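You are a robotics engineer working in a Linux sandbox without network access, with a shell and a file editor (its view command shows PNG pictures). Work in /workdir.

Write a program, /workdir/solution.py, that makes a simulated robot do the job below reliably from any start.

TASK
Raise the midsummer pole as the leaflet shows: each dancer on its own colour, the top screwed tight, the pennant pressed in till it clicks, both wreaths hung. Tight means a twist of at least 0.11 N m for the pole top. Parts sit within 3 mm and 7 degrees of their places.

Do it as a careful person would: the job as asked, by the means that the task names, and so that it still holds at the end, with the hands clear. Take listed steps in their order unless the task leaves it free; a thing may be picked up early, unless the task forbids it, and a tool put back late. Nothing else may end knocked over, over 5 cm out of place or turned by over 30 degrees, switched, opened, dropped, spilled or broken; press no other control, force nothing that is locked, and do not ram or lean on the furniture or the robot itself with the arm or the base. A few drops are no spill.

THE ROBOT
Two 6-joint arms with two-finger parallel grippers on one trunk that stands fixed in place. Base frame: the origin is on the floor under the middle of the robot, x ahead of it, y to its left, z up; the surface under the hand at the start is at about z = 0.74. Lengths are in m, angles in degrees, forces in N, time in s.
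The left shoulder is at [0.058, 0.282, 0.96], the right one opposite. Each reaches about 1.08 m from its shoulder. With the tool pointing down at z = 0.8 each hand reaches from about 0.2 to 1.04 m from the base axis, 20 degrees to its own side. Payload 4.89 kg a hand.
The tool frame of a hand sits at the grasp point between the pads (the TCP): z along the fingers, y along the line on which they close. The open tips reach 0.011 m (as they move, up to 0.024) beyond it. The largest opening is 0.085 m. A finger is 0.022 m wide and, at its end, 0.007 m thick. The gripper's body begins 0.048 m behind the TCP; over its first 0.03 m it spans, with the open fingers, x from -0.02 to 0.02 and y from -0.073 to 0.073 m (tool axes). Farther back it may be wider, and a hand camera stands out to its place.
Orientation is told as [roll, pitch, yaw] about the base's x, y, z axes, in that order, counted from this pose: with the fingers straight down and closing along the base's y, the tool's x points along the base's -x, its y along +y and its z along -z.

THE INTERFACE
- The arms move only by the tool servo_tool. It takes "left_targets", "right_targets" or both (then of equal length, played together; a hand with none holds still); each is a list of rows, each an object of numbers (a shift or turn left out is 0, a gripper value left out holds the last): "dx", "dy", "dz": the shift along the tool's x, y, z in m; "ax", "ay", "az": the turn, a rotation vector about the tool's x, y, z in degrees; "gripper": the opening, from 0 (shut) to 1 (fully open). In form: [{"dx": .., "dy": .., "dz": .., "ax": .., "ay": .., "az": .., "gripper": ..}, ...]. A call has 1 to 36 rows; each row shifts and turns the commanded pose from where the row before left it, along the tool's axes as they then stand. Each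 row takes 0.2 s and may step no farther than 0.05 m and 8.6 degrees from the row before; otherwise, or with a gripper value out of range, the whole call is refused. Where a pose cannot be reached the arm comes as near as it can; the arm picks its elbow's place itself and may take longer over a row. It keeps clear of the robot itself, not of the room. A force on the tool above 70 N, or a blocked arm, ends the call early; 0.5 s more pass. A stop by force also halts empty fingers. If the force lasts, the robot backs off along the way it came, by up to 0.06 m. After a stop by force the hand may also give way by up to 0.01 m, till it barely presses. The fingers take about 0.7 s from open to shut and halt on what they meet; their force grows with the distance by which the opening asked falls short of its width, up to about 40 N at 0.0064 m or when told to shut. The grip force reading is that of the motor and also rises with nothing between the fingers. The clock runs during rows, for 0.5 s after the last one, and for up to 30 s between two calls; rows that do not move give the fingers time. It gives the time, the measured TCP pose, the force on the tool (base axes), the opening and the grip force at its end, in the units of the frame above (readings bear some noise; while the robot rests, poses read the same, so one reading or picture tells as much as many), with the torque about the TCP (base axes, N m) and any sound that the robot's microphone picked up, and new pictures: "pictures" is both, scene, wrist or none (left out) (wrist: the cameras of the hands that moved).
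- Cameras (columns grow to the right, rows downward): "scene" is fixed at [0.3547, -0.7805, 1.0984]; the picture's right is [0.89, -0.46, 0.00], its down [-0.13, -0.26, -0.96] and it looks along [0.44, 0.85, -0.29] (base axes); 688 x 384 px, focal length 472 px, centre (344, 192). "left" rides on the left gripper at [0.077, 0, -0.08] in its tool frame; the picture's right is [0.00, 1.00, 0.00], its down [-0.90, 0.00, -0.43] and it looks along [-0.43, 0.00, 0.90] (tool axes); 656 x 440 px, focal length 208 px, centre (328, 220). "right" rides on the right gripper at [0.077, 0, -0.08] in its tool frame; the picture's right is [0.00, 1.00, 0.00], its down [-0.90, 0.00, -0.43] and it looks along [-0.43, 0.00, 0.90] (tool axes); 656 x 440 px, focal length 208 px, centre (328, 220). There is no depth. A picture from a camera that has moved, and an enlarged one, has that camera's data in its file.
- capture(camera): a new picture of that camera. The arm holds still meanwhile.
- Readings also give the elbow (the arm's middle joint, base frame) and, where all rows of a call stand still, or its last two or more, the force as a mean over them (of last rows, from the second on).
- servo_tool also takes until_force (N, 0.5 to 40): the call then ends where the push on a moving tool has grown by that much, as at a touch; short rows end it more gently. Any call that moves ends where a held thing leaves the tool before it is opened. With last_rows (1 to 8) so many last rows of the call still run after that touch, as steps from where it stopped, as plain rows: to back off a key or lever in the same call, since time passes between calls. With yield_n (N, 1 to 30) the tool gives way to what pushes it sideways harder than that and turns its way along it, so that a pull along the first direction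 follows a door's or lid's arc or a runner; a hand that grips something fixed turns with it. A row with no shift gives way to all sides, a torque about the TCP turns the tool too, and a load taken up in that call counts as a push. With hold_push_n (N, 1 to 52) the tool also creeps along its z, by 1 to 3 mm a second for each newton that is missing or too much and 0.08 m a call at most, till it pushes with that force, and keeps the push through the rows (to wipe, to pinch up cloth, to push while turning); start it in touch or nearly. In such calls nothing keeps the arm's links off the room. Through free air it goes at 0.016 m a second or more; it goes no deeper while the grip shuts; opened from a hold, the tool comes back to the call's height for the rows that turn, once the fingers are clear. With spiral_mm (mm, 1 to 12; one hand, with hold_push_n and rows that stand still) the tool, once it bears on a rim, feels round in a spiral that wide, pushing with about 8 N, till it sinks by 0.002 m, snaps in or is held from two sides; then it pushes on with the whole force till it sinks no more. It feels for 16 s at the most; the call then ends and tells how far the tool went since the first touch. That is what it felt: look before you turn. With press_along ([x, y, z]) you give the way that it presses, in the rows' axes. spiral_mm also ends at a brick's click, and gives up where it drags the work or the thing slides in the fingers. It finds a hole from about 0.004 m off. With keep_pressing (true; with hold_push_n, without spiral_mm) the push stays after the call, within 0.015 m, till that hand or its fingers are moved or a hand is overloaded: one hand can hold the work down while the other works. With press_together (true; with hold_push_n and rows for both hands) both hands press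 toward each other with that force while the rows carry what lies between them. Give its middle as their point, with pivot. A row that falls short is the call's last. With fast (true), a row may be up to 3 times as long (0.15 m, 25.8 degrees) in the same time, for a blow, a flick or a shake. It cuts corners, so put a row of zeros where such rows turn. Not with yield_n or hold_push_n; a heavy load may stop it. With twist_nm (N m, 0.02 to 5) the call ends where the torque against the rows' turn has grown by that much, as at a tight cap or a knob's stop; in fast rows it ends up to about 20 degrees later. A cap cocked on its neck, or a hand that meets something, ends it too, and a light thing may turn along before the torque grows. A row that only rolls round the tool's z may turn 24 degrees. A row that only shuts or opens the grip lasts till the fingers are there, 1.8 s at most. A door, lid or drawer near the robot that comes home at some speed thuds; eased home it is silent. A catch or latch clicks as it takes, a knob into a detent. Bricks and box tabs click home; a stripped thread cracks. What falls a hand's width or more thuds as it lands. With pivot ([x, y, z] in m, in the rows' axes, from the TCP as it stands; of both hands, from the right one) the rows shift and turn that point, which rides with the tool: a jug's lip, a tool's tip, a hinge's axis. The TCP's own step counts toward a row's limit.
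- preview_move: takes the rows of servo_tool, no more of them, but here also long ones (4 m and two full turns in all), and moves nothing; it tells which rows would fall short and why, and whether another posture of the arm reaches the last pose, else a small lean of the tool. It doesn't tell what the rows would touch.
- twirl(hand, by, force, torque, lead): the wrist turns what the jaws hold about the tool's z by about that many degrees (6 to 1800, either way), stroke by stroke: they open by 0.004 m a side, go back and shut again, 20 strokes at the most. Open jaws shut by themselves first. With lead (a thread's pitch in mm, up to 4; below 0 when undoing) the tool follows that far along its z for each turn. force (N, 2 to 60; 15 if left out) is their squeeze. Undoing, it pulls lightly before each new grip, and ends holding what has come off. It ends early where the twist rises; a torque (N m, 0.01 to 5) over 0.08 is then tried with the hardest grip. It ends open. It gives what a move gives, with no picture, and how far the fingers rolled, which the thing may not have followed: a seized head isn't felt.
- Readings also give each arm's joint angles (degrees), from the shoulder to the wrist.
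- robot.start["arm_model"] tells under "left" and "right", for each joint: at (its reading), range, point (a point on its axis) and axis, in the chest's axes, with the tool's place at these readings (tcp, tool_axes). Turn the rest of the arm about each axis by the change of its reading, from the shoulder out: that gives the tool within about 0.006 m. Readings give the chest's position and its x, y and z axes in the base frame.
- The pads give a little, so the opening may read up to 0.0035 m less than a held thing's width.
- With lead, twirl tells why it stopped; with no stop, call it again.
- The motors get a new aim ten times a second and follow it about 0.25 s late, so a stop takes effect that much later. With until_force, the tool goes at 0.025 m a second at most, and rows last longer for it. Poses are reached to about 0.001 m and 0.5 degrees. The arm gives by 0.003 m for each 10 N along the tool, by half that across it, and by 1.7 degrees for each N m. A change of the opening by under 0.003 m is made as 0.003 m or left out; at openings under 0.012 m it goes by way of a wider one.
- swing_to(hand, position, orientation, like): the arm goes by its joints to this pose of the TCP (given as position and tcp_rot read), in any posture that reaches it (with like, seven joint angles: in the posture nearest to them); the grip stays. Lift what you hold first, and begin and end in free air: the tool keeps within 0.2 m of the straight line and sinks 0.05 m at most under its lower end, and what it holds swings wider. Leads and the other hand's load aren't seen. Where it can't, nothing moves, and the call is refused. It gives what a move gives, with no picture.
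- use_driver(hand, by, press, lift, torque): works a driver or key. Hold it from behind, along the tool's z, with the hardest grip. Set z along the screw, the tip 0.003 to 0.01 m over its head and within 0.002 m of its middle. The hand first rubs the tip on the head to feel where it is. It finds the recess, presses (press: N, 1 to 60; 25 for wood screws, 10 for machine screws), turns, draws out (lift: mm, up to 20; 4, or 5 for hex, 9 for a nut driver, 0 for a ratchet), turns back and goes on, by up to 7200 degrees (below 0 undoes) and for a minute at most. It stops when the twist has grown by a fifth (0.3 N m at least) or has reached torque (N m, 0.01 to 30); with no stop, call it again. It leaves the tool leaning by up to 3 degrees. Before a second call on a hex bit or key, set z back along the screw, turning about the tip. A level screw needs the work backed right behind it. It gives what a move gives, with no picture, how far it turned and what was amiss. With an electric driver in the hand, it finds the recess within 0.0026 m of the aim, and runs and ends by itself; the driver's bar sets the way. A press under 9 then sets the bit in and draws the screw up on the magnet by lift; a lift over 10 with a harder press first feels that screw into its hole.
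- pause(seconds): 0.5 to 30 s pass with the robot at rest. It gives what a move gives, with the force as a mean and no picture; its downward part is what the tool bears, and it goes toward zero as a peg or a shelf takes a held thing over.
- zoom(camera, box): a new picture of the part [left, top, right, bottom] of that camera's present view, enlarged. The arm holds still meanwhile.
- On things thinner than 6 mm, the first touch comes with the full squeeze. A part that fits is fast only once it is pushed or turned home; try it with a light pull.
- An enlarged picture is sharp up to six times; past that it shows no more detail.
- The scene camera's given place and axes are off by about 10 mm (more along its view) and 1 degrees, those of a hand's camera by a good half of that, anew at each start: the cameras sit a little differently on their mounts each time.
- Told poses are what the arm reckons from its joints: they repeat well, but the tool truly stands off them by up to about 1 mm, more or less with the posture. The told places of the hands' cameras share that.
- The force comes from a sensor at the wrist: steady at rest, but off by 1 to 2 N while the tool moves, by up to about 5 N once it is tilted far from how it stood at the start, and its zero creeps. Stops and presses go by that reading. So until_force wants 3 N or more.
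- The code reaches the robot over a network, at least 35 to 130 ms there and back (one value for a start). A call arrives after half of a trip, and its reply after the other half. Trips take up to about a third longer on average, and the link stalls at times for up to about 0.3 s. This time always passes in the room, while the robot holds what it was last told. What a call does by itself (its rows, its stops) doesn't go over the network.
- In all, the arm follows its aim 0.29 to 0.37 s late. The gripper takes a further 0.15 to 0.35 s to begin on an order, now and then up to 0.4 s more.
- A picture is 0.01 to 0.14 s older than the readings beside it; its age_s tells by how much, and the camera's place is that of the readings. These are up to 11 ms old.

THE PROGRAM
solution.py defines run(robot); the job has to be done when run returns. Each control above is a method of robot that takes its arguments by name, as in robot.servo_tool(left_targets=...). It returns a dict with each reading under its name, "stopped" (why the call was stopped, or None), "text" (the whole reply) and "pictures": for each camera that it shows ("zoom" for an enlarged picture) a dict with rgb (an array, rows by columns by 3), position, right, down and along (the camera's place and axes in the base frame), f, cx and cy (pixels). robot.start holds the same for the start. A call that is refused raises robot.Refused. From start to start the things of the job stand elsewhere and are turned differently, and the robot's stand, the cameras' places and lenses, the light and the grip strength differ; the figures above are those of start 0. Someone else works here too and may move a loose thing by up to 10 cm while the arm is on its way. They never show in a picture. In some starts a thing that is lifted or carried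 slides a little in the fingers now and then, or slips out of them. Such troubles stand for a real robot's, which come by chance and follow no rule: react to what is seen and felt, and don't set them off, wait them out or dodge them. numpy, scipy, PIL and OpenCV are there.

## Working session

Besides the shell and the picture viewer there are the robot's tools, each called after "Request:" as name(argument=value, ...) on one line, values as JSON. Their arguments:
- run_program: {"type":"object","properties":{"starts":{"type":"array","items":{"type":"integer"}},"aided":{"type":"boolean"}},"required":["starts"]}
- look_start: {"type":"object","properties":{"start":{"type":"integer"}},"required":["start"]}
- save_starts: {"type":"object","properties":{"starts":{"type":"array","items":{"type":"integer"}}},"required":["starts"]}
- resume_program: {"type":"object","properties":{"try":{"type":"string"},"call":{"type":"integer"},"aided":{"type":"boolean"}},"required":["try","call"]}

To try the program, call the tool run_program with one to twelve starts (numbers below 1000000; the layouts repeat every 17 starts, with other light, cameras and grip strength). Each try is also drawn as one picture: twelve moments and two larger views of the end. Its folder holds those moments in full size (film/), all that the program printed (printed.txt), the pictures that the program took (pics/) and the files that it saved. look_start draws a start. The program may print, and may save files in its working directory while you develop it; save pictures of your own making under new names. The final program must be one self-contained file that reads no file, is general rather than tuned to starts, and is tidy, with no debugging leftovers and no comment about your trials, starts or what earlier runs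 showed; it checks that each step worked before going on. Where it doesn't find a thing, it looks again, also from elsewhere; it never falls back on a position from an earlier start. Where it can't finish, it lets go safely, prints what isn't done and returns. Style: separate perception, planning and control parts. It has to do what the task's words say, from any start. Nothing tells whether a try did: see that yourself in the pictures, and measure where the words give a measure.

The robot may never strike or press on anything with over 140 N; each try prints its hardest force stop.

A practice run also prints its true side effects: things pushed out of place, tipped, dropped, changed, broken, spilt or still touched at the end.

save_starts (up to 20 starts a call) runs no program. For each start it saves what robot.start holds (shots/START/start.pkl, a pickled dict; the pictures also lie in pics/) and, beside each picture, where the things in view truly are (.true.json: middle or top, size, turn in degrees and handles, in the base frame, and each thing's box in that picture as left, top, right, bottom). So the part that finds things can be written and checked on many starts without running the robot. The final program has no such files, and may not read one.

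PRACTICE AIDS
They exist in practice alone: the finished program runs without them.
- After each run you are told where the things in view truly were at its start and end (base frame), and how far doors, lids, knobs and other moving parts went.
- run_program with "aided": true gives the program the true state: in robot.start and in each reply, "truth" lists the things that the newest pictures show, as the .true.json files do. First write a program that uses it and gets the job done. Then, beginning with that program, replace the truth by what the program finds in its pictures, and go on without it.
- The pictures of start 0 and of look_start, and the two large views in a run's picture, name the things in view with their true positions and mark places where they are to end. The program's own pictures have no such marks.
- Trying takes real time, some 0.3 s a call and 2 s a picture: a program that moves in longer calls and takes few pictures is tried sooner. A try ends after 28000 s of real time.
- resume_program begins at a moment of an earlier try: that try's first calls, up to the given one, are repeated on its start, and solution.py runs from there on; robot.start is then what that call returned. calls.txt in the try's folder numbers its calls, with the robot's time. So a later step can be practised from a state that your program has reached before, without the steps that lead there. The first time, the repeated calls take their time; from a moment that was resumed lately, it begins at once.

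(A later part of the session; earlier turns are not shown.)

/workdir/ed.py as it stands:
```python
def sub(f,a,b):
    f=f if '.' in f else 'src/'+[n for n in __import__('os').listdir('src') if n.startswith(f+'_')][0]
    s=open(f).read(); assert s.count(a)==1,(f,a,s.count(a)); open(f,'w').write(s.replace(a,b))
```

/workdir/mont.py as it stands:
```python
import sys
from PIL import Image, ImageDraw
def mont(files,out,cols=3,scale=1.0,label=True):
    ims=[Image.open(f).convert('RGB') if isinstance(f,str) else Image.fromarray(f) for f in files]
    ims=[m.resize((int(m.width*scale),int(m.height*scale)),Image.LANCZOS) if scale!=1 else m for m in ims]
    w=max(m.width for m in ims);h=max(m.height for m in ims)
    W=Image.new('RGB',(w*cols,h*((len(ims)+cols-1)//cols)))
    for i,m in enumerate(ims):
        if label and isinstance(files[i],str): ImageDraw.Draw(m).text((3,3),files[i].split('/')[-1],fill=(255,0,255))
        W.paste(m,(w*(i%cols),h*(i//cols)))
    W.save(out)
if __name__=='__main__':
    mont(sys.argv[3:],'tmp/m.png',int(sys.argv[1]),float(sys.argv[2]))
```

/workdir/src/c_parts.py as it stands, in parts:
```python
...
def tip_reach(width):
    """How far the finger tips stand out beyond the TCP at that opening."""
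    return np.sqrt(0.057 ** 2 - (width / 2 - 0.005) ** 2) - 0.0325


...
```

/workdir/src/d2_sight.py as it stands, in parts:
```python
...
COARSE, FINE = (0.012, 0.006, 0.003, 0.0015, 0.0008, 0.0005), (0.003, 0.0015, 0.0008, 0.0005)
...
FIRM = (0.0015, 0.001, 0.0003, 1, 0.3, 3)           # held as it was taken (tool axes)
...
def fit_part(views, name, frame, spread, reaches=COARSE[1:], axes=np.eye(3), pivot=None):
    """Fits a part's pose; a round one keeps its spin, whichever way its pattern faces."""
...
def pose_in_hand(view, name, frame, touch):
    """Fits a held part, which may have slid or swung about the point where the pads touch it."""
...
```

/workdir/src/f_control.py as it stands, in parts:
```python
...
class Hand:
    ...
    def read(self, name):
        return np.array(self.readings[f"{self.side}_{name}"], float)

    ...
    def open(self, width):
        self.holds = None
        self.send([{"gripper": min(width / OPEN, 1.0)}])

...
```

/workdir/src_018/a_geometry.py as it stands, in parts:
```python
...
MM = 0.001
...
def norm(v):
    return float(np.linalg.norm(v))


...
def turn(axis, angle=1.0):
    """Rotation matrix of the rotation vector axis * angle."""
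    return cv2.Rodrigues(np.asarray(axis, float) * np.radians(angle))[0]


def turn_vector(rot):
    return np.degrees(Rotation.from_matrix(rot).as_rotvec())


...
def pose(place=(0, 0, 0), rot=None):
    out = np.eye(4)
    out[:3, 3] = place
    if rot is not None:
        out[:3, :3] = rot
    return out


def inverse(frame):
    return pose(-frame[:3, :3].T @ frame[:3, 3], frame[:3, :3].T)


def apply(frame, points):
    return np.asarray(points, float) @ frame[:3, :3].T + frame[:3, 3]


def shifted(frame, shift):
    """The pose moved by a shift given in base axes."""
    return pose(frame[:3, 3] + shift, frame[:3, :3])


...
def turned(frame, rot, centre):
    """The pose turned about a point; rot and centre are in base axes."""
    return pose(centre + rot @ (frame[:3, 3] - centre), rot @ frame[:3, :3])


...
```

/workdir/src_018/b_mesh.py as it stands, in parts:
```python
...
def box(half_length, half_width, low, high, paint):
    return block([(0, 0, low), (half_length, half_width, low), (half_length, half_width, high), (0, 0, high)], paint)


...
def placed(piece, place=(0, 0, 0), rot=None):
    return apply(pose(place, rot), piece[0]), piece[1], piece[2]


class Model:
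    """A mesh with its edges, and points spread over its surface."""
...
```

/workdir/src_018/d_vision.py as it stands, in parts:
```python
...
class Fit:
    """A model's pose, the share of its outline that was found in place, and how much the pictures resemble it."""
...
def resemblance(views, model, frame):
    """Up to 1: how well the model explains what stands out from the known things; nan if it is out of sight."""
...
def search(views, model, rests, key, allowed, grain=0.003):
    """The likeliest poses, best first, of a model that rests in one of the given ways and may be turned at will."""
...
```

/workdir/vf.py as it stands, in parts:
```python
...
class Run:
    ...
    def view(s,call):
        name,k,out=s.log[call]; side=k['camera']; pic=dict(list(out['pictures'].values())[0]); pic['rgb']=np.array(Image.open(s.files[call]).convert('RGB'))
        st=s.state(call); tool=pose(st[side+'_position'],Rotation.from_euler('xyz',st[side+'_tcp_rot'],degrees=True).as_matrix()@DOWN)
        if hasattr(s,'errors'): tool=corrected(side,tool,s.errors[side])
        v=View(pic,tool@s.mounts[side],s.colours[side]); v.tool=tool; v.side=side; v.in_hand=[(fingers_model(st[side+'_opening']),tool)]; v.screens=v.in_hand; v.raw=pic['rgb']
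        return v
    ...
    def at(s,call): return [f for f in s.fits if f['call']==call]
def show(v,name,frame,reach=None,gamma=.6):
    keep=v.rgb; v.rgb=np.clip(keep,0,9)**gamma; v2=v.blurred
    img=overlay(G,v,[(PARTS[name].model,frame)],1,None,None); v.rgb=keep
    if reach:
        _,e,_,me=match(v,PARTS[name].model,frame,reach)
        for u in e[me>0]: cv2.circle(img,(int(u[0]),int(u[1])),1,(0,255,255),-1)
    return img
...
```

View /workdir/tmp/m.png

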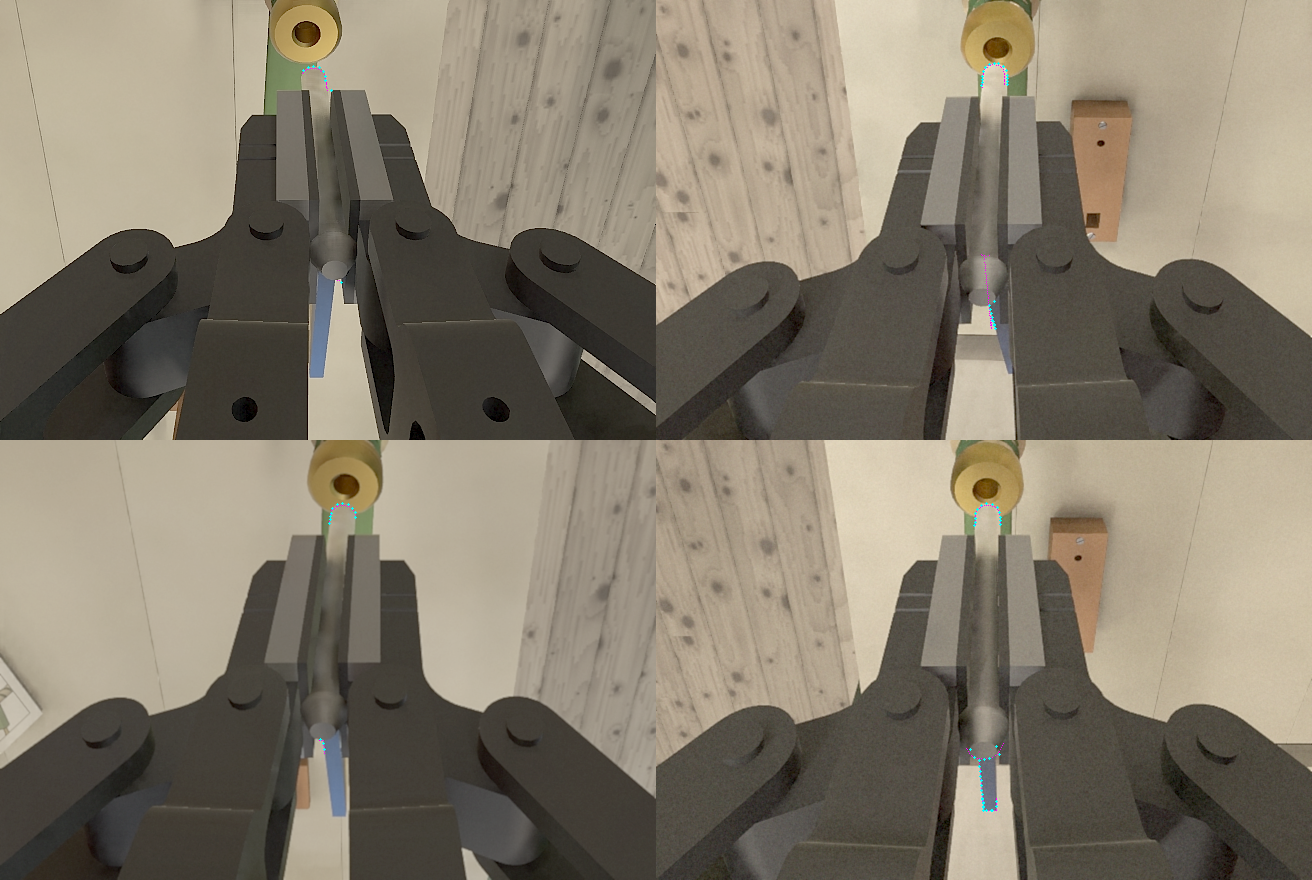

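```bash
cd /workdir; cat > t28.py <<'EOF'
from vf import *
for d in sorted(glob.glob('runs/01[678]_start*')):
    try: R=Run(d.split('/')[1])
    except Exception: continue
    for f in R.fits:
        if f['spread']==FIRM:
            ax=f['axes']; p=apply(inverse(f['frame']),f['pivot']); dd=(apply(f['out'],p)-f['pivot'])@ax*1e3; r=turn_vector(f['out'][:3,:3]@f['frame'][:3,:3].T)@ax
            if norm(dd)>1.3 or norm(r)>2.5: print(d[5:],f['call']+1,f['name'],'d',dd,'rot',r,'grav',-ax[2])
EOF
export OMP_NUM_THREADS=1 OPENBLAS_NUM_THREADS=1; python t28.py | grep -v "016_start[026].*pennant"
```

```text
016_start0 122 red dancer d [ 0.14  0.04 -2.13] rot [ 0.02 -1.01 -0.01] grav [-0. -0.  1.]
016_start0 201 left wreath d [ 0.32  0.02 -2.71] rot [-2.72  0.03  0.32] grav [-0.  0.  1.]
016_start2 199 right wreath d [ 2.22 -1.4  -4.01] rot [-1.12 -2.23 -0.6 ] grav [0.47 0.01 0.88]
017_start0 261 top d [5.47 0.23 3.03] rot [-0.04 10.11 -0.02] grav [-0.74 -0.    0.67]
017_start0 273 top d [-2.26  0.21 -3.19] rot [0.27 2.75 0.19] grav [-0.62 -0.01  0.79]
017_start0 554 right wreath d [ 0.   -0.17 -2.15] rot [ 3.64  0.16 -0.19] grav [1.   0.   0.07]
018_start19 257 top d [ 1.02 -0.32 -1.7 ] rot [ 0.03  1.25 -0.29] grav [-0.14  0.    0.99]
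018_start24 232 white dancer d [ 0.21 -0.64 -1.67] rot [-0.5  -1.05  0.25] grav [0.5  0.01 0.87]
018_start27 510 right wreath d [-0.48 -0.11  1.48] rot [ 0.61  0.2  -0.19] grav [ 0.97 -0.01  0.24]
018_start31 330 top d [ 1.04 -0.29 -5.54] rot [-0.    4.21 -0.03] grav [1.   0.   0.07]
018_start31 595 left wreath d [-0.04  0.04 -0.18] rot [-0.08 -4.87  0.3 ] grav [-0.17 -0.    0.98]
018_start33 310 left wreath d [ 0.24 -0.43 -1.61] rot [ 0.85 -0.82 -0.19] grav [0.17 0.   0.98]
018_start33 493 pennant d [-8.46 -0.51 15.61] rot [ 0.81 -0.44 -0.62] grav [0. 0. 1.]
```

```bash
cd /workdir; export OMP_NUM_THREADS=1 OPENBLAS_NUM_THREADS=1; python vf.py 017_start0 261 273 018_start31 330 018_start19 257; sed -n '/set_aside top/,/tighten/p' runs/017_start0/trace.txt | cut -c1-170 | head -70
```

```text
(no output)
```

View /workdir/tmp/m.png

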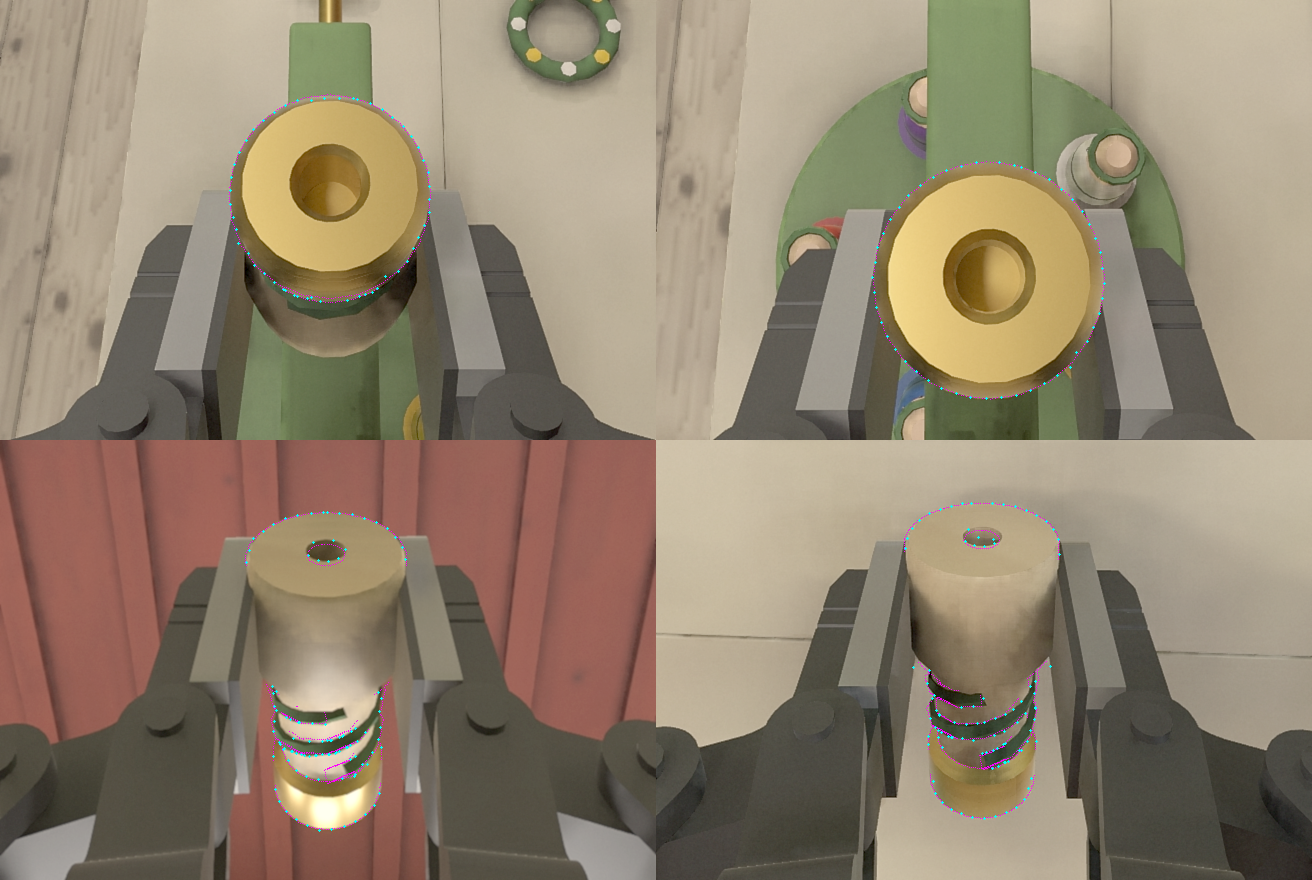

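```bash
cd /workdir; python - <<'EOF'
import glob,re
for f in sorted(glob.glob('runs/01[5678]*/trace.txt')):
    L=open(f).read().split('\n')
    for i,l in enumerate(L):
        m=re.search(r'~ (hand|slid|firm) .* d \[(.*?)\] \[(.*?)\]',l)
        if m:
            d=[float(x) for x in m[2].split()]; r=[float(x) for x in m[3].split()]
            if (max(map(abs,d))>1.5 or max(map(abs,r))>3) and 'foot' not in l and 'travel' in ''.join(L[i-2:i]): print(f[5:17],l.strip()[:150])
EOF
grep -h "!!" runs/01[78]*/trace.txt | sed 's/^.*!!//' | cut -c1-110 | sed 's/[0-9.]\+/N/g' | sort | uniq -c | sort -rn | head -20
```

```text
015_start0/t 69  225.2     ~ slid blue dancer sup 0.49 sc 0.79 at [694.4 19.2 798.7] d [-0.0 -0.5 -2.1] [-0.4 -2.1 0.0]
015_start0/t 93  267.8     ~ slid white dancer sup 0.60 sc 0.56 at [752.2 102.3 798.2] d [0.1 0.3 -1.7] [0.4 -1.1 -0.0]
015_start0/t 111  300.2     ~ slid red dancer sup 0.55 sc 0.84 at [656.7 69.9 800.1] d [0.1 -0.2 -2.1] [-0.2 -1.5 0.0]
015_start0/t 134  342.4     ~ slid yellow dancer sup 0.59 sc 0.89 at [753.5 39.9 798.8] d [0.3 -0.4 -1.8] [-0.5 -2.0 -0.0]
015_start0/t 160  394.6     ~ slid purple dancer sup 0.48 sc 0.78 at [693.3 120.8 798.3] d [-0.8 -0.5 -1.4] [-0.7 -3.2 0.2]
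015_start0/t 200  474.0     ~ slid pole sup 0.39 sc 0.50 at [709.7 69.6 789.5] d [-0.6 -0.6 -2.2] [0.2 0.7 -0.5]
015_start1/t 108  292.6     ~ slid yellow dancer sup 0.33 sc 0.79 at [677.4 51.8 801.7] d [1.2 0.8 -3.8] [-0.2 -3.6 -0.0]
015_start1/t 174  411.4     ~ slid purple dancer sup 0.57 sc 0.71 at [739.7 -30.6 796.0] d [-2.2 -0.1 2.4] [-0.2 -1.1 0.1]
015_start1/t 245  548.0   ~ slid right wreath sup 0.87 sc 0.94 at [705.9 246.1 770.6] d [-0.9 -0.2 2.1] [1.0 1.0 0.1]
015_start3/t 89  265.6     ~ slid white dancer sup 0.46 sc 0.51 at [813.4 -18.4 798.6] d [0.0 0.4 -1.9] [0.6 -2.1 -0.0]
015_start3/t 134  354.8     ~ slid red dancer sup 0.41 sc 0.80 at [719.0 -51.6 797.4] d [-1.6 -0.4 -0.7] [-0.6 -3.2 0.2]
015_start5/t 155  364.7     ~ slid yellow dancer sup 0.37 sc 0.82 at [678.6 50.5 796.9] d [-1.7 0.1 0.1] [0.5 -2.8 -0.1]
015_start5/t 204  454.7   ~ slid right wreath sup 0.97 sc 0.96 at [829.2 171.7 771.4] d [-0.4 0.0 1.6] [0.6 0.2 0.2]
016_start0/t 122  316.2     ~ hand red dancer sup 0.89 sc 0.86 at [655.9 69.2 828.4] d [-0.2 0.0 -2.1] [0.0 -1.0 -0.0]
016_start0/t 201  478.8     ~ hand left wreath sup 0.99 sc 0.94 at [704.9 264.1 774.9] d [0.3 0.0 -2.7] [-2.7 0.0 0.3]
016_start0/t 1036 1684.0     ~ hand pennant sup 0.86 sc -0.02 at [729.3 72.8 1009.5] d [5.1 0.1 -5.5] [0.0 14.4 0.1]
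016_start2/t 199  453.3     ~ hand right wreath sup 0.58 sc 0.86 at [740.7 262.7 775.8] d [2.5 -1.4 -4.4] [-1.1 -2.2 -0.6]
016_start2/t 780 1447.5     ~ hand pennant sup 0.95 sc 0.15 at [722.2 -2.8 1008.0] d [4.2 0.4 -5.3] [-0.6 14.8 -0.4]
016_start6/t 586  963.1     ~ hand pennant sup 0.97 sc 0.44 at [711.0 65.3 1006.0] d [2.6 0.1 -2.2] [0.2 0.9 0.5]
016_start6/t 692 1238.5     ~ hand pennant sup 0.81 sc 0.25 at [831.1 -104.9 791.4] d [-16.2 0.2 3.3] [0.1 -14.0 0.0]
017_start0/t 261  578.0     ~ hand top sup 0.79 sc 0.84 at [707.8 77.2 963.5] d [7.0 0.2 4.5] [-0.0 10.1 -0.0]
017_start0/t 554 1278.6     ~ hand right wreath sup 0.98 sc 0.66 at [710.5 -46.6 882.0] d [0.0 -0.2 -2.1] [3.6 0.2 -0.2]
018_start19/ 257  534.2     ~ hand top sup 0.83 sc 0.85 at [711.9 178.1 780.7] d [1.0 -0.4 -2.0] [0.0 1.2 -0.3]
018_start31/ 330  714.7     ~ hand top sup 0.85 sc 0.57 at [779.1 -47.4 961.4] d [1.1 -0.3 -6.6] [-0.0 4.2 -0.0]
018_start31/ 595 1190.5     ~ hand left wreath sup 0.99 sc 0.91 at [863.6 397.3 773.1] d [-0.0 0.0 -0.2] [-0.1 -4.9 0.3]
018_start33/ 310  648.6     ~ hand left wreath sup 0.96 sc 0.95 at [852.9 87.0 774.6] d [0.2 -0.4 -1.6] [0.9 -0.8 -0.2]
      8  ['heard: snap']
      6  ['the right tool went since the first touch: [N, N, N]']
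      6  ['stopped in row N (left hand): the torque grew by the amount asked; the commanded pose is now the measured 
      4  ['stopped in row N (right hand): the torque grew by the amount asked; the commanded pose is now the measured
      3  ['the right tool went since the first touch: [N, N, -N]']
      3  ['the right tool went since the first touch: [N, -N, N]']
      3  ['the right tool went since the first touch: [N, -N, -N]']
      2  ['the left tool went since the first touch: [N, -N, N]']
      2  ['the left forearm leant on something, up to N N']
      2  ['stopped in row N (left hand): the held thing left the tool; the commanded pose is now the measured one']
      2  ['heard: thud']
      1  ['the right tool went since the first touch: [-N, N, -N]', 'stopped in row N (right hand): it 
      1  ['the left tool went since the first touch: [N, N, -N]']
      1  ['the left tool went since the first touch: [-N, N, -N]']
      1  ['the left tool went since the first touch: [-N, N, -N]', 'stopped in row N (left hand): it sa
      1  ['the left tool went since the first touch: [-N, -N, -N]']
      1  ['the left tool went since the first touch: [-N, -N, -N]', 'stopped in row N (left hand): it s
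      1  ['heard: thud', 'stopped in row N (right hand): the held thing left the tool; the commanded pose is now the 
```

```bash
cd /workdir; awk '$1>=318 && $1<=356' runs/018_start31/trace.txt | cut -c1-180; echo; awk '$1>=250 && $1<=290' runs/017_start0/trace.txt | cut -c1-180
```

```text
 320  687.3   ~ seat crossbar sup 0.97 sc 0.94 at [785.4 -46.6 912.8] d [0.1 0.3 -0.0] [-0.3 0.1 0.2]
 320  687.3 fit_in top carry(4.0 right w26 c2.0 tilt86 sp16 goal[785 -47 929])
 320  687.3   grasp right top carry(4.0 right w26 c2.0 tilt86 sp16 goal[785 -47 929])
 322  697.0     travel right [740.8 -265.1 818.0] ->  lean 8 roll 71
 324  698.3     ~ level top sup 0.85 sc 0.95 at [734.6 -242.9 754.7] d [0.6 0.2 0.0] [0.0 0.0 -0.1]
 326  703.2     feel [-2.1 6.6 -49.5] 5 -> 0 at[739.1 -258.1 768.8] F[-0.3 -0.3 0.6] M[0.02 -0.03 -0.01] w42.5
 327  704.7     shut ->  at[739.1 -258.2 768.5] F[-0.2 -0.5 0.7] M[0.04 -0.02 -0.01] w25.8
 327  704.7   lift right top 
 328  707.0     feel [0.0 0.0 30.0] 12 -> 0 at[739.3 -258.2 798.8] F[-0.2 -0.3 0.5] M[0.03 -0.03 -0.02] w24.1
 328  707.0   insert right  [770.3 -46.3 943.5]
 329  714.7     travel right [770.2 -46.7 976.7] ->  lean 86 roll 2
 330  714.7     ~ hand top sup 0.85 sc 0.57 at [779.1 -47.4 961.4] d [1.1 -0.3 -6.6] [-0.0 4.2 -0.0]
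 331  714.7     ~ level foot sup 0.00 sc 0.00 at [785.7 -47.3 740.8] d [0.0 0.0 0.0] [0.0 0.0 0.0]
 333  719.6     ~ hand top sup 0.87 sc 0.50 at [785.2 -47.1 951.6] d [0.0 -0.1 -0.0] [0.0 -0.0 -0.1]
 334  719.6     ~ keyed pole sup 0.73 sc nan at [785.6 -46.5 745.3] d [-0.2 0.1 -0.0] [-0.1 -0.0 -0.0]
 339  726.6     trim [775.5 -45.9 954.7] ->  err[0.1 -0.0 -0.0] 0.3
 340  728.2     feel [0.1 -0.0 -15.3] 4 0.002 -> 1 at[775.3 -46.1 950.1] F[-1.6 -1.0 4.8] M[-0.09 0.62 0.16] w24.1
 341  739.2       !! ['the right tool went since the first touch: [-0.0014, 0.0032, -0.0079]', 'stopped in row 2 (right hand): it sank and bears again, or is held from two sides; t
 341  739.2     spiral [3.5 -0.1 -1000.0] ->  at[773.6 -42.9 942.1] F[-1.6 -1.1 5.2] M[-0.07 0.64 0.18] w24.1
 344  743.3   ~ seat top sup 0.85 sc 0.50 at [786.8 -44.9 928.5] d [1.8 1.6 -0.0] [-0.1 0.1 -0.0]
 344  743.3 tighten
 344  743.3   grasp left pole carry(0.5 left w20 c0.0 tilt70 sp16 goal[786 -46 745])
 347  756.4     travel left [724.3 -31.2 882.9] ->  lean 70 roll -5
 349  757.5     ~ level foot sup 0.70 sc 0.97 at [787.4 -46.0 740.9] d [1.7 1.3 0.0] [0.1 -0.0 0.3]
 350  757.5     ~ keyed pole sup 0.62 sc 0.84 at [787.2 -45.6 745.4] d [-0.1 -0.5 0.0] [-0.3 0.1 -0.0]
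 352  763.6     feel [50.1 -12.4 -18.6] 5 -> 0 at[776.3 -42.6 864.3] F[-0.1 -3.0 0.1] M[0.17 -0.03 0.26] w36.4
 353  765.1     shut ->  at[776.2 -42.6 864.3] F[-0.3 -2.8 0.3] M[0.17 -0.01 0.25] w20.4
 354  771.9   travel right [788.3 -43.8 1021.1] ->  lean 0 roll -160
 356  772.8   ~ seat top sup 0.88 sc 0.83 at [787.0 -44.4 928.6] d [-1.5 -0.6 -0.0] [-0.1 0.3 -0.0]

 250  548.3   ~ seat crossbar sup 0.93 sc 0.96 at [708.4 69.0 912.7] d [0.1 0.1 -0.0] [-0.1 0.1 0.1]
 250  548.3 fit_in top carry(4.0 right w26 c2.0 tilt48 sp16 goal[708 69 928])
 250  548.3   grasp right top carry(4.0 right w26 c2.0 tilt48 sp16 goal[708 69 928])
 251  556.6     travel right [775.7 -105.1 804.8] ->  lean 46 roll -27
 253  557.9     ~ level top sup 0.86 sc 0.91 at [823.9 -62.1 754.8] d [0.4 -0.4 0.0] [-0.0 0.0 0.1]
 256  564.3     feel [28.0 25.5 -36.7] 5 -> 0 at[803.4 -80.2 767.8] F[-1.3 0.6 -0.1] M[-0.12 -0.14 -0.11] w42.5
 257  566.5     shut ->  at[803.4 -80.1 767.7] F[-1.3 0.5 -0.1] M[-0.10 -0.12 -0.11] w25.9
 257  566.5   lift right top 
 258  568.9     feel [0.0 0.0 30.0] 12 -> 0 at[803.8 -79.9 797.6] F[-1.6 0.4 -1.0] M[-0.02 -0.21 -0.15] w25.9
 258  568.9   insert right  [708.7 53.8 954.2]
 260  578.0     travel right [709.2 54.3 988.1] ->  lean 48 roll 108
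 261  578.0     ~ hand top sup 0.79 sc 0.84 at [707.8 77.2 963.5] d [7.0 0.2 4.5] [-0.0 10.1 -0.0]
 262  578.0     ~ level foot sup 0.88 sc 0.88 at [708.3 68.7 740.7] d [-0.2 -0.4 -0.0] [0.0 -0.0 -0.0]
 264  583.2     ~ hand top sup 0.79 sc 0.80 at [707.9 68.6 951.1] d [0.0 0.0 -0.0] [-0.1 0.0 -0.0]
 265  583.2     ~ keyed pole sup 0.00 sc 0.00 at [708.3 68.0 745.2] d [0.0 0.0 0.0] [0.0 -0.0 0.0]
 267  588.5     trim [708.9 50.4 967.5] ->  err[0.1 -0.2 -0.2] 0.3
 268  589.8     feel [0.0 -0.0 -15.3] 4 0.002 -> 1 at[709.3 50.2 966.2] F[-1.2 0.2 -0.2] M[-0.06 -0.12 -0.11] w24.5
 269  607.4       !! ['the right tool went since the first touch: [0.0013, 0.001, 0.0]']
 269  607.4     spiral [0.9 -2.6 -1000.0] ->  at[710.8 51.2 964.3] F[-1.6 0.1 9.3] M[0.08 -0.12 -0.14] w24.0
 273  612.6     ~ hand top sup 0.81 sc 0.82 at [709.1 65.9 951.8] d [-1.8 0.1 -2.8] [0.3 2.7 0.2]
 274  612.6     ~ keyed pole sup 0.00 sc 0.00 at [708.3 68.0 745.2] d [0.0 0.0 0.0] [0.0 -0.0 0.0]
 276  618.8     trim [708.5 54.9 967.1] ->  err[-0.2 0.0 -0.3] 0.2
 277  620.2     feel [0.0 -0.0 -15.3] 4 0.002 -> 1 at[708.5 55.1 965.2] F[-1.0 0.1 1.0] M[-0.04 -0.09 -0.08] w24.0
 278  637.6       !! ['the right tool went since the first touch: [0.0012, 0.0012, 0.0001]']
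 278  637.6     spiral [0.9 -2.6 -1000.0] ->  at[709.9 56.4 965.0] F[-1.2 0.2 7.5] M[0.02 -0.09 -0.11] w24.0
 282  642.8     ~ hand top sup 0.80 sc 0.82 at [708.0 68.5 951.2] d [-0.0 0.0 0.0] [-0.0 -0.0 -0.0]
 283  642.8     ~ keyed pole sup 0.00 sc 0.00 at [708.3 68.0 745.2] d [0.0 0.0 0.0] [0.0 -0.0 0.0]
 287  650.6     trim [708.4 55.9 967.1] ->  err[0.4 -0.3 0.2] 0.4
 288  652.0     feel [0.0 -0.0 -15.3] 4 0.002 -> 1 at[708.9 55.6 965.2] F[-0.5 0.2 1.1] M[-0.04 -0.04 -0.05] w24.0
 289  669.3       !! ['the right tool went since the first touch: [0.0011, 0.001, 0.0001]']
 289  669.3     spiral [0.9 -2.6 -1000.0] ->  at[710.0 56.9 965.1] F[-1.2 0.0 7.8] M[0.01 -0.09 -0.08] w24.0
```

```bash
cd /workdir; cat > t29.py <<'EOF'
# pennant in hand: which screens
from vf import *
ims=[]
for d,c in (('018_start29',448),('018_start33',492),('018_start19',449),('018_start24',454),('017_start0',468),('018_start27',429)):
    R=Run(d); f=R.at(c)[0]; v=R.view(c); v.gloom=2; T=v.tool
    first=next(g for g in R.fits if g['name']=='pennant' and g['spread']==FIRM); fr=T@inverse(R.view(first['call']).tool)@first['frame']
    v.screens=[]
    for tw in (0,8,-8):
        g=fit_part([v],'pennant',fr@pose(rot=turn(Z,tw)),FIRM,FINE,T[:3,:3],f['pivot'])
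        print(d,c,tw,'sup %.2f sc %.2f'%(g.support,g.score),(g.frame[:3,3]-fr[:3,3])@T[:3,:3]*1e3,turn_vector(g.frame[:3,:3]@fr[:3,:3].T)@T[:3,:3])
        if tw==0: im=show(v,'pennant',g.frame,.0008); ims.append(cv2.resize(im[40:400,230:430],None,fx=2,fy=2,interpolation=cv2.INTER_CUBIC))
mont(ims,'/workdir/tmp/m.png',3,1)
EOF
export OMP_NUM_THREADS=1 OPENBLAS_NUM_THREADS=1; python t29.py
```

```text
018_start29 448 0 sup 0.81 sc 0.23 [-0.36  0.21 -0.1 ] [ 0.07 -0.1  -0.03]
018_start29 448 8 sup 0.52 sc 0.07 [-0.21  0.21 -0.01] [-0.   -0.01 -8.08]
018_start29 448 -8 sup 0.33 sc 0.07 [-0.24  0.17 -0.01] [0.02 0.02 8.13]
018_start33 492 0 sup 0.50 sc 0.16 [ 0.35 -0.09 -0.02] [ 0.52  0.01 -2.5 ]
018_start33 492 8 sup 0.36 sc 0.15 [ 0.35 -0.05 -0.01] [ 0.01 -0.04 -5.09]
018_start33 492 -8 sup 0.37 sc 0.07 [ 0.4  -0.03  0.02] [0.15 0.03 8.2 ]
018_start19 449 0 sup 0.90 sc 0.17 [-0.13 -0.04 -0.12] [-0.02 -0.04  0.13]
018_start19 449 8 sup 0.44 sc 0.07 [-0.06 -0.06 -0.02] [ 0.3   0.05 -7.92]
018_start19 449 -8 sup 0.69 sc 0.02 [-0.06 -0.03 -0.01] [ 0.03 -0.01  7.94]
018_start24 454 0 sup 0.71 sc 0.16 [-0.3   0.24 -0.08] [-0.13 -0.04  0.03]
018_start24 454 8 sup 0.34 sc 0.05 [-0.23  0.22 -0.03] [ 0.    0.07 -7.89]
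018_start24 454 -8 sup 0.54 sc 0.06 [-0.26  0.25 -0.02] [ 0.19 -0.05  8.04]
017_start0 468 0 sup 0.70 sc 0.14 [-0.52 -0.25 -0.03] [-0.12 -0.03 -0.3 ]
017_start0 468 8 sup 0.52 sc 0.04 [-0.58 -0.27 -0.01] [ 0.26  0.03 -7.92]
017_start0 468 -8 sup 0.50 sc 0.04 [-0.52 -0.24 -0.01] [ 0.18 -0.06  7.99]
018_start27 429 0 sup 0.80 sc 0.22 [-0.13  0.22 -0.09] [ 0.26 -0.06 -0.08]
018_start27 429 8 sup 0.53 sc 0.07 [0.03 0.18 0.01] [ 0.33 -0.04 -7.89]
018_start27 429 -8 sup 0.39 sc 0.08 [ 0.03  0.21 -0.02] [0.24 0.06 8.09]
```

View /workdir/tmp/m.png

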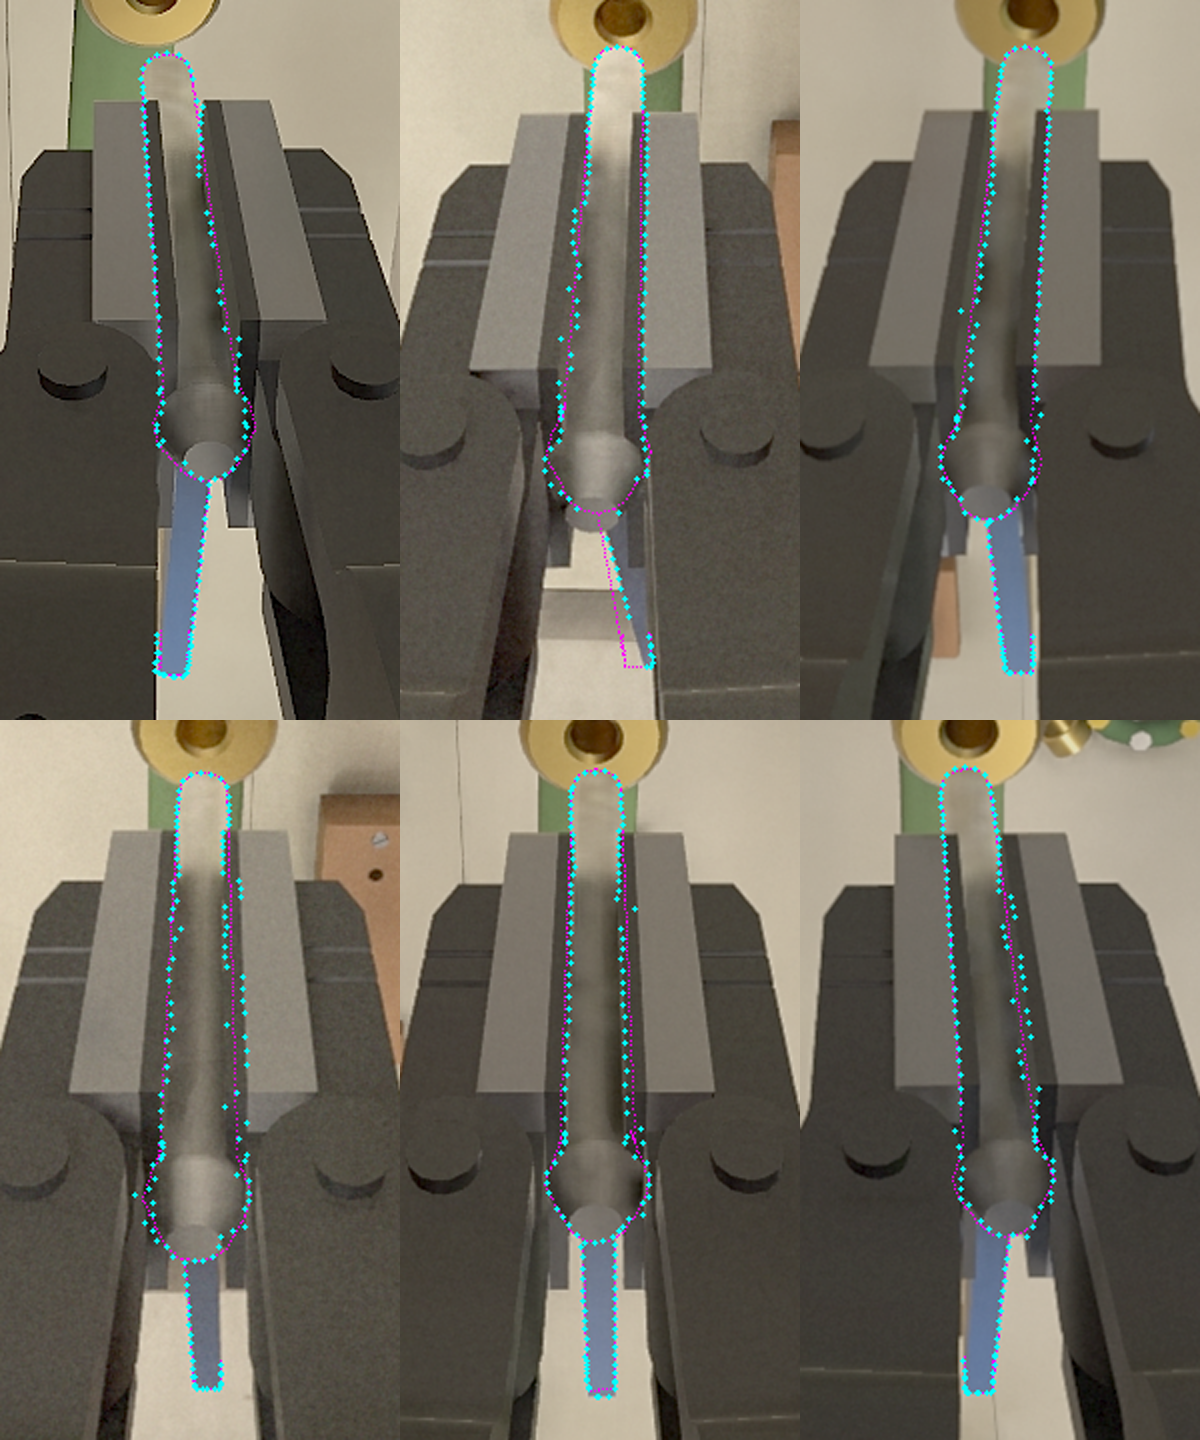

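```bash
cd /workdir; cat > t30.py <<'EOF'
# pennant in hand: recovery from displaced priors
from vf import *
import time
rng=np.random.default_rng(int(sys.argv[1]) if len(sys.argv)>1 else 0)
for d,c in (('018_start29',448),('018_start29',463),('018_start33',492),('018_start19',449),('018_start19',460),('018_start24',454),('018_start24',465),('017_start0',468),('018_start27',429),('018_start31',424),('017_start4',372),('017_start6',334)):
    R=Run(d); f=R.at(c)[0]; v=R.view(c); T=v.tool; ax=T[:3,:3]
    v.in_hand=[(fingers_model(0.006),T)]; v.opening=.006
    first=next(g for g in R.fits if g['name']=='pennant' and g['spread']==FIRM); fr=T@inverse(R.view(first['call']).tool)@first['frame']
    touch=apply(inverse(first['frame']),first['pivot'])
    t=time.time(); g=pose_in_hand(v,'pennant',fr,touch); true=g.frame
    print(d,c,'sup %.2f'%g.support,(g.frame[:3,3]-fr[:3,3])@ax*1e3,turn_vector(g.frame[:3,:3]@fr[:3,:3].T)@ax,'%.1fs'%(time.time()-t))
    for k in range(4):
        sh=np.array([rng.normal(0,.002),0,rng.uniform(-.008,.002)]); sw=rng.normal(0,4)*(k>1)
        p=shifted(turned(true,turn(ax[:,1],sw),apply(true,touch)),ax@sh)
        g=pose_in_hand(v,'pennant',p,touch); e=(g.frame[:3,3]-true[:3,3])@ax*1e3
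        print('      ',sh[[0,2]]*1e3,'%.0f'%sw,'-> sup %.2f'%g.support,e,turn_vector(g.frame[:3,:3]@true[:3,:3].T)@ax,'BAD'*(norm(e)>1))
EOF
python - <<'EOF'
from ed import sub
sub('c','''def fingers_model(width):
    """What the hand puts in its own camera's way (tool frame)."""
    half, tip = width / 2 / MM, tip_reach(width) / MM
    pieces = [box(20, 45, -110, -47, "hidden")]
    for side in (1, -1):
        pieces.append(placed(box(11, 6.5, tip - 37, tip, "hidden"), (0, side * (half + 6.5), 0)))
        pieces.append(placed(box(16, 17, -90, tip - 35, "hidden"), (0, side * (half + 17), 0)))
    return Model(*pieces)
''','''def pads(width, length):
    half, tip = width / 2 / MM, tip_reach(width) / MM
    return [placed(box(11, 6.5, tip - length, tip, "hidden"), (0, side * (half + 6.5), 0)) for side in (1, -1)]


def fingers_model(width):
    """What the hand puts in its own camera's way (tool frame)."""
    half, tip = width / 2 / MM, tip_reach(width) / MM
    links = [placed(box(16, 17, -90, tip - 35, "hidden"), (0, side * (half + 17), 0)) for side in (1, -1)]
    return Model(box(20, 45, -110, -47, "hidden"), *pads(width, 37), *links)


SLIT = Model(*pads(0.004, 34))      # all that hides a thing as thin as the pennant
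''')
sub('d2','''    view.gloom, view.screens = 2.0, view.in_hand[:1]
''','''    view.gloom, view.screens = 2.0, [(SLIT, view.tool)] if name == "pennant" else view.in_hand[:1]
''')
EOF
export OMP_NUM_THREADS=1 OPENBLAS_NUM_THREADS=1; python t30.py
```

```text
018_start29 448 sup 0.89 [-0.34  0.1  -0.1 ] [ 0.19 -0.11 -0.07] 0.1s
       [ 0.25 -5.3 ] 0 -> sup 0.91 [-4.43  0.82  4.33] [-0.17 -3.96  0.64] BAD
       [0.21 0.13] 0 -> sup 0.89 [-0.07 -0.05  0.04] [ 0.11 -0.09  0.08] 
       [ 2.61 -0.71] -3 -> sup 0.82 [-6.44  0.64  5.58] [ 0.19 -3.12  0.57] BAD
       [-2.53  0.16] 0 -> sup 0.87 [-4.65  0.22  3.62] [ 0.24 -0.9   0.13] BAD
018_start29 463 sup 0.44 [-2.71  0.75  5.62] [0.62 3.18 3.61] 0.5s
       [-4.65 -7.66] -0 -> sup 0.51 [ 0.87 -0.2  -1.43] [-0.14  1.27 -0.17] BAD
       [-1.46  0.63] -0 -> sup 0.48 [ 0.98 -0.21 -1.68] [-0.19  1.11 -0.16] BAD
       [ 0.82 -3.77] -1 -> sup 0.46 [ 1.71 -0.27 -3.74] [-0.27 -0.46  0.52] BAD
       [ 2.73 -1.29] 1 -> sup 0.48 [ 1.03 -0.23 -1.76] [-0.2   1.04 -0.17] BAD
018_start33 492 sup 0.77 [-0.73 -0.19  2.27] [ 0.48  4.55 -3.33] 0.4s
       [ 1.81 -4.16] -0 -> sup 0.80 [ 0.78  0.06 -1.51] [-0.12 -1.63 -0.67] BAD
       [-1.84 -1.14] 0 -> sup 0.79 [ 0.34  0.03 -0.69] [-0.13 -1.06 -0.42] 
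       [-2.02 -4.11] -1 -> sup 0.67 [-11.23  -0.46   5.24] [ 0.02 -4.25 -1.53] BAD
       [ 1.08 -2.75] 1 -> sup 0.82 [-0.29 -0.02  0.5 ] [-0.23 -0.01 -0.15] 
018_start19 449 sup 0.98 [-0.14 -0.04 -0.11] [-0.11 -0.04  0.02] 0.0s
       [-1.31  0.89] 0 -> sup 0.91 [-1.34 -0.17  0.85] [ 0.06 -0.08 -0.04] BAD
       [ 2.99 -2.28] 0 -> sup 0.86 [ 3.33  0.45 -2.24] [-0.15  0.08  0.11] BAD
       [ 2.69 -4.62] 1 -> sup 0.92 [-0.85 -0.09  1.4 ] [-0.1  -2.42 -0.22] BAD
       [-0.63 -5.73] 8 -> sup 0.97 [ 0.3   0.04 -0.28] [0.03 0.02 0.05] 
018_start19 460 sup 0.87 [ 0.48 -0.05  0.1 ] [-0.16  0.07  3.5 ] 0.0s
       [3.6  0.33] 0 -> sup 1.00 [ 0.59  0.07 -0.96] [-0.03  1.53  0.1 ] BAD
       [-2.42  0.76] 0 -> sup 0.88 [-1.1  -0.12  0.79] [0.03 0.03 0.02] BAD
       [-2.58 -6.5 ] 2 -> sup 1.00 [ 0.55  0.06 -0.91] [-0.03  1.48  0.1 ] BAD
       [ 1.39 -5.69] -3 -> sup 0.98 [-4.01 -0.23  5.59] [-0.02 -9.7  -0.69] BAD
018_start24 454 sup 0.96 [-0.29  0.24 -0.09] [-0.29 -0.02 -0.15] 0.0s
       [-0.87 -6.01] 0 -> sup 0.95 [ 0.17  0.03 -0.17] [-0.14  0.03 -0.12] 
       [-0.99 -5.01] -0 -> sup 0.92 [-7.45 -0.41  4.63] [ 0.06 -0.77 -0.34] BAD
       [3.17 1.42] 3 -> sup 0.93 [ 0.18  0.03 -0.17] [-0.07  0.04 -0.04] 
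       [-4.41 -1.71] 3 -> sup 0.93 [ 0.17  0.03 -0.17] [-0.06  0.04 -0.03] 
018_start24 465 sup 0.80 [0.47 0.2  0.08] [-0.23  0.07 -0.12] 0.6s
       [2.01 1.55] 0 -> sup 0.89 [-7.56  0.05  4.  ] [-0.3   1.14 -0.05] BAD
       [-2.64  1.49] 0 -> sup 0.87 [-7.3  -0.28  3.84] [-0.04  1.17 -0.23] BAD
       [ 0.1  -3.03] 1 -> sup 0.91 [ 0.59  0.03 -1.12] [0.09 1.8  0.12] BAD
       [-1.27 -3.85] -4 -> sup 0.81 [-7.51 -0.63  5.71] [ 0.   -2.74 -0.65] BAD
017_start0 468 sup 0.94 [-0.5  -0.28 -0.03] [-0.16 -0.04 -0.38] 0.0s
       [-2.56  1.32] 0 -> sup 0.83 [-3.13 -0.02  1.26] [-0.   -0.04 -0.05] BAD
       [2.59 1.27] 0 -> sup 0.95 [-0.73  0.01  1.01] [-0.09 -3.17 -0.08] BAD
       [-0.57  0.64] -2 -> sup 0.89 [-0.93  0.05  0.6 ] [-0.1  -1.73 -0.05] BAD
       [-1.47 -6.51] 4 -> sup 0.99 [ 0.29  0.02 -0.65] [-0.02 -0.54 -0.02] 
018_start27 429 sup 0.96 [-0.09  0.2  -0.1 ] [ 0.25 -0.08 -0.12] 0.0s
       [0.32 0.22] -0 -> sup 0.98 [-0.04 -0.01  0.11] [ 0.12 -0.1   0.14] 
       [-2.8   0.02] 0 -> sup 0.98 [ 0.31 -0.05 -0.24] [ 0.06 -0.08  0.06] 
       [-0.33 -2.61] 3 -> sup 0.96 [ 0.3  -0.05 -0.21] [ 0.06 -0.13  0.05] 
       [-2.56 -7.59] 2 -> sup 0.95 [ 0.3  -0.06 -0.21] [ 0.19 -0.11  0.22] 
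018_start31 424 sup 0.95 [-0.03 -0.09 -0.09] [ 0.03 -0.04  0.13] 0.0s
       [-4.5  -7.72] -0 -> sup 0.94 [-8.9   0.14  5.89] [-0.13 -0.93  0.13] BAD
       [ 0.22 -0.42] 0 -> sup 0.93 [ 0.38  0.02 -0.4 ] [-0.02  0.04  0.  ] 
       [ 1.39 -7.34] 6 -> sup 0.97 [ 0.33  0.02 -0.39] [-0.03  0.14 -0.01] 
       [ 1.45 -4.56] 5 -> sup 0.96 [ 0.33  0.02 -0.4 ] [-0.01  0.14  0.01] 
017_start4 372 sup 0.98 [-0.26  0.24 -0.09] [ 0.02 -0.04  0.05] 0.0s
       [ 1.58 -2.38] 0 -> sup 1.00 [-1.07  0.03  1.69] [-0.03 -2.54 -0.02] BAD
       [-2.85  0.88] -0 -> sup 0.90 [-1.57  0.09  0.92] [-0.1   0.01 -0.  ] BAD
       [-2.85 -2.14] -2 -> sup 0.99 [ 0.13  0.   -0.13] [-0.02 -0.02 -0.01] 
       [-2.06 -2.4 ] 1 -> sup 0.99 [ 0.15  0.   -0.15] [-0.02 -0.01 -0.02] 
017_start6 334 sup 1.00 [-0.29 -0.21 -0.05] [-0.23 -0.05 -0.87] 0.0s
       [0.72 0.18] -0 -> sup 0.88 [-0.04  0.    0.14] [-0.04 -0.06 -0.04] 
       [ 2.08 -4.31] 0 -> sup 1.00 [ 0.23 -0.01 -0.4 ] [-0.03 -0.51 -0.03] 
       [-4.73  0.48] 1 -> sup 0.99 [ 0.19  0.02 -0.32] [-0.04 -0.64 -0.  ] 
       [0.85 1.1 ] 2 -> sup 0.99 [ 0.2   0.03 -0.34] [-0.04 -0.62  0.  ] 
```

```bash
cd /workdir; python - <<'EOF'
from ed import sub
sub('d','''        support = np.mean((merits > 0) & (np.abs(misses) < np.maximum(1.6 * slack, 0.0004)))
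    return Fit(now, float(support), resemblance(views, model, now))
''','''    in_place = (merits > 0) & (np.abs(misses) < np.maximum(1.6 * slack, 0.0004))
    found = Fit(now, float(in_place.mean()), resemblance(views, model, now))
    leverage = (np.linalg.qr(np.vstack([slopes[:, :6], np.diag([0.1] * 3 + [0.003] * 3)]))[0][:-6] ** 2).sum(axis=1)
    found.proof = float(np.average(in_place, weights=leverage))
    return found
''')
sub('d','''        self.facing = None      # of a dancer''','''        self.proof = 0.0        # the support, with each point of the outline counted by how much it tells
        self.facing = None      # of a dancer''')
sub('d','''    change, now, support = np.zeros(7), frame, 0.0
''','''    change, now = np.zeros(7), frame
''')
EOF
cat > t31.py <<'EOF'
from vf import *
import collections
out=collections.defaultdict(list)
for d in sorted(glob.glob('runs/018_start*')):
    R=Run(d.split('/')[1])
    for f in R.fits:
        if f['spread']==FIRM:
            v=R.view(f['call']); n=f['name']; v.gloom, v.screens = 2.0, [(SLIT, v.tool)] if n == "pennant" else v.in_hand[:1]
            g=fit_part([v],n,f['out'],FIRM,FINE,f['axes'],f['pivot']); out[n.split()[-1]].append((g.support,g.proof))
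for k,v in out.items():
    v=np.array(v); print(k,len(v),'sup',np.percentile(v[:,0],[0,5,25,50,75]),'proof',np.percentile(v[:,1],[0,5,25,50,75]))
EOF
export OMP_NUM_THREADS=1 OPENBLAS_NUM_THREADS=1; python t31.py
```

```text
dancer 74 sup [0.8  0.85 0.91 0.93 0.96] proof [0.81 0.84 0.9  0.94 0.97]
top 19 sup [0.8  0.82 0.83 0.85 0.87] proof [0.75 0.77 0.77 0.81 0.84]
wreath 49 sup [0.94 0.95 0.97 0.99 0.99] proof [0.93 0.95 0.98 0.99 0.99]
pole 14 sup [0.81 0.81 0.83 0.87 0.89] proof [0.73 0.74 0.78 0.81 0.86]
crossbar 15 sup [0.87 0.88 0.9  0.91 0.95] proof [0.83 0.84 0.86 0.87 0.91]
pennant 16 sup [0.3  0.47 0.88 0.93 0.96] proof [0.4  0.43 0.83 0.92 0.95]
```

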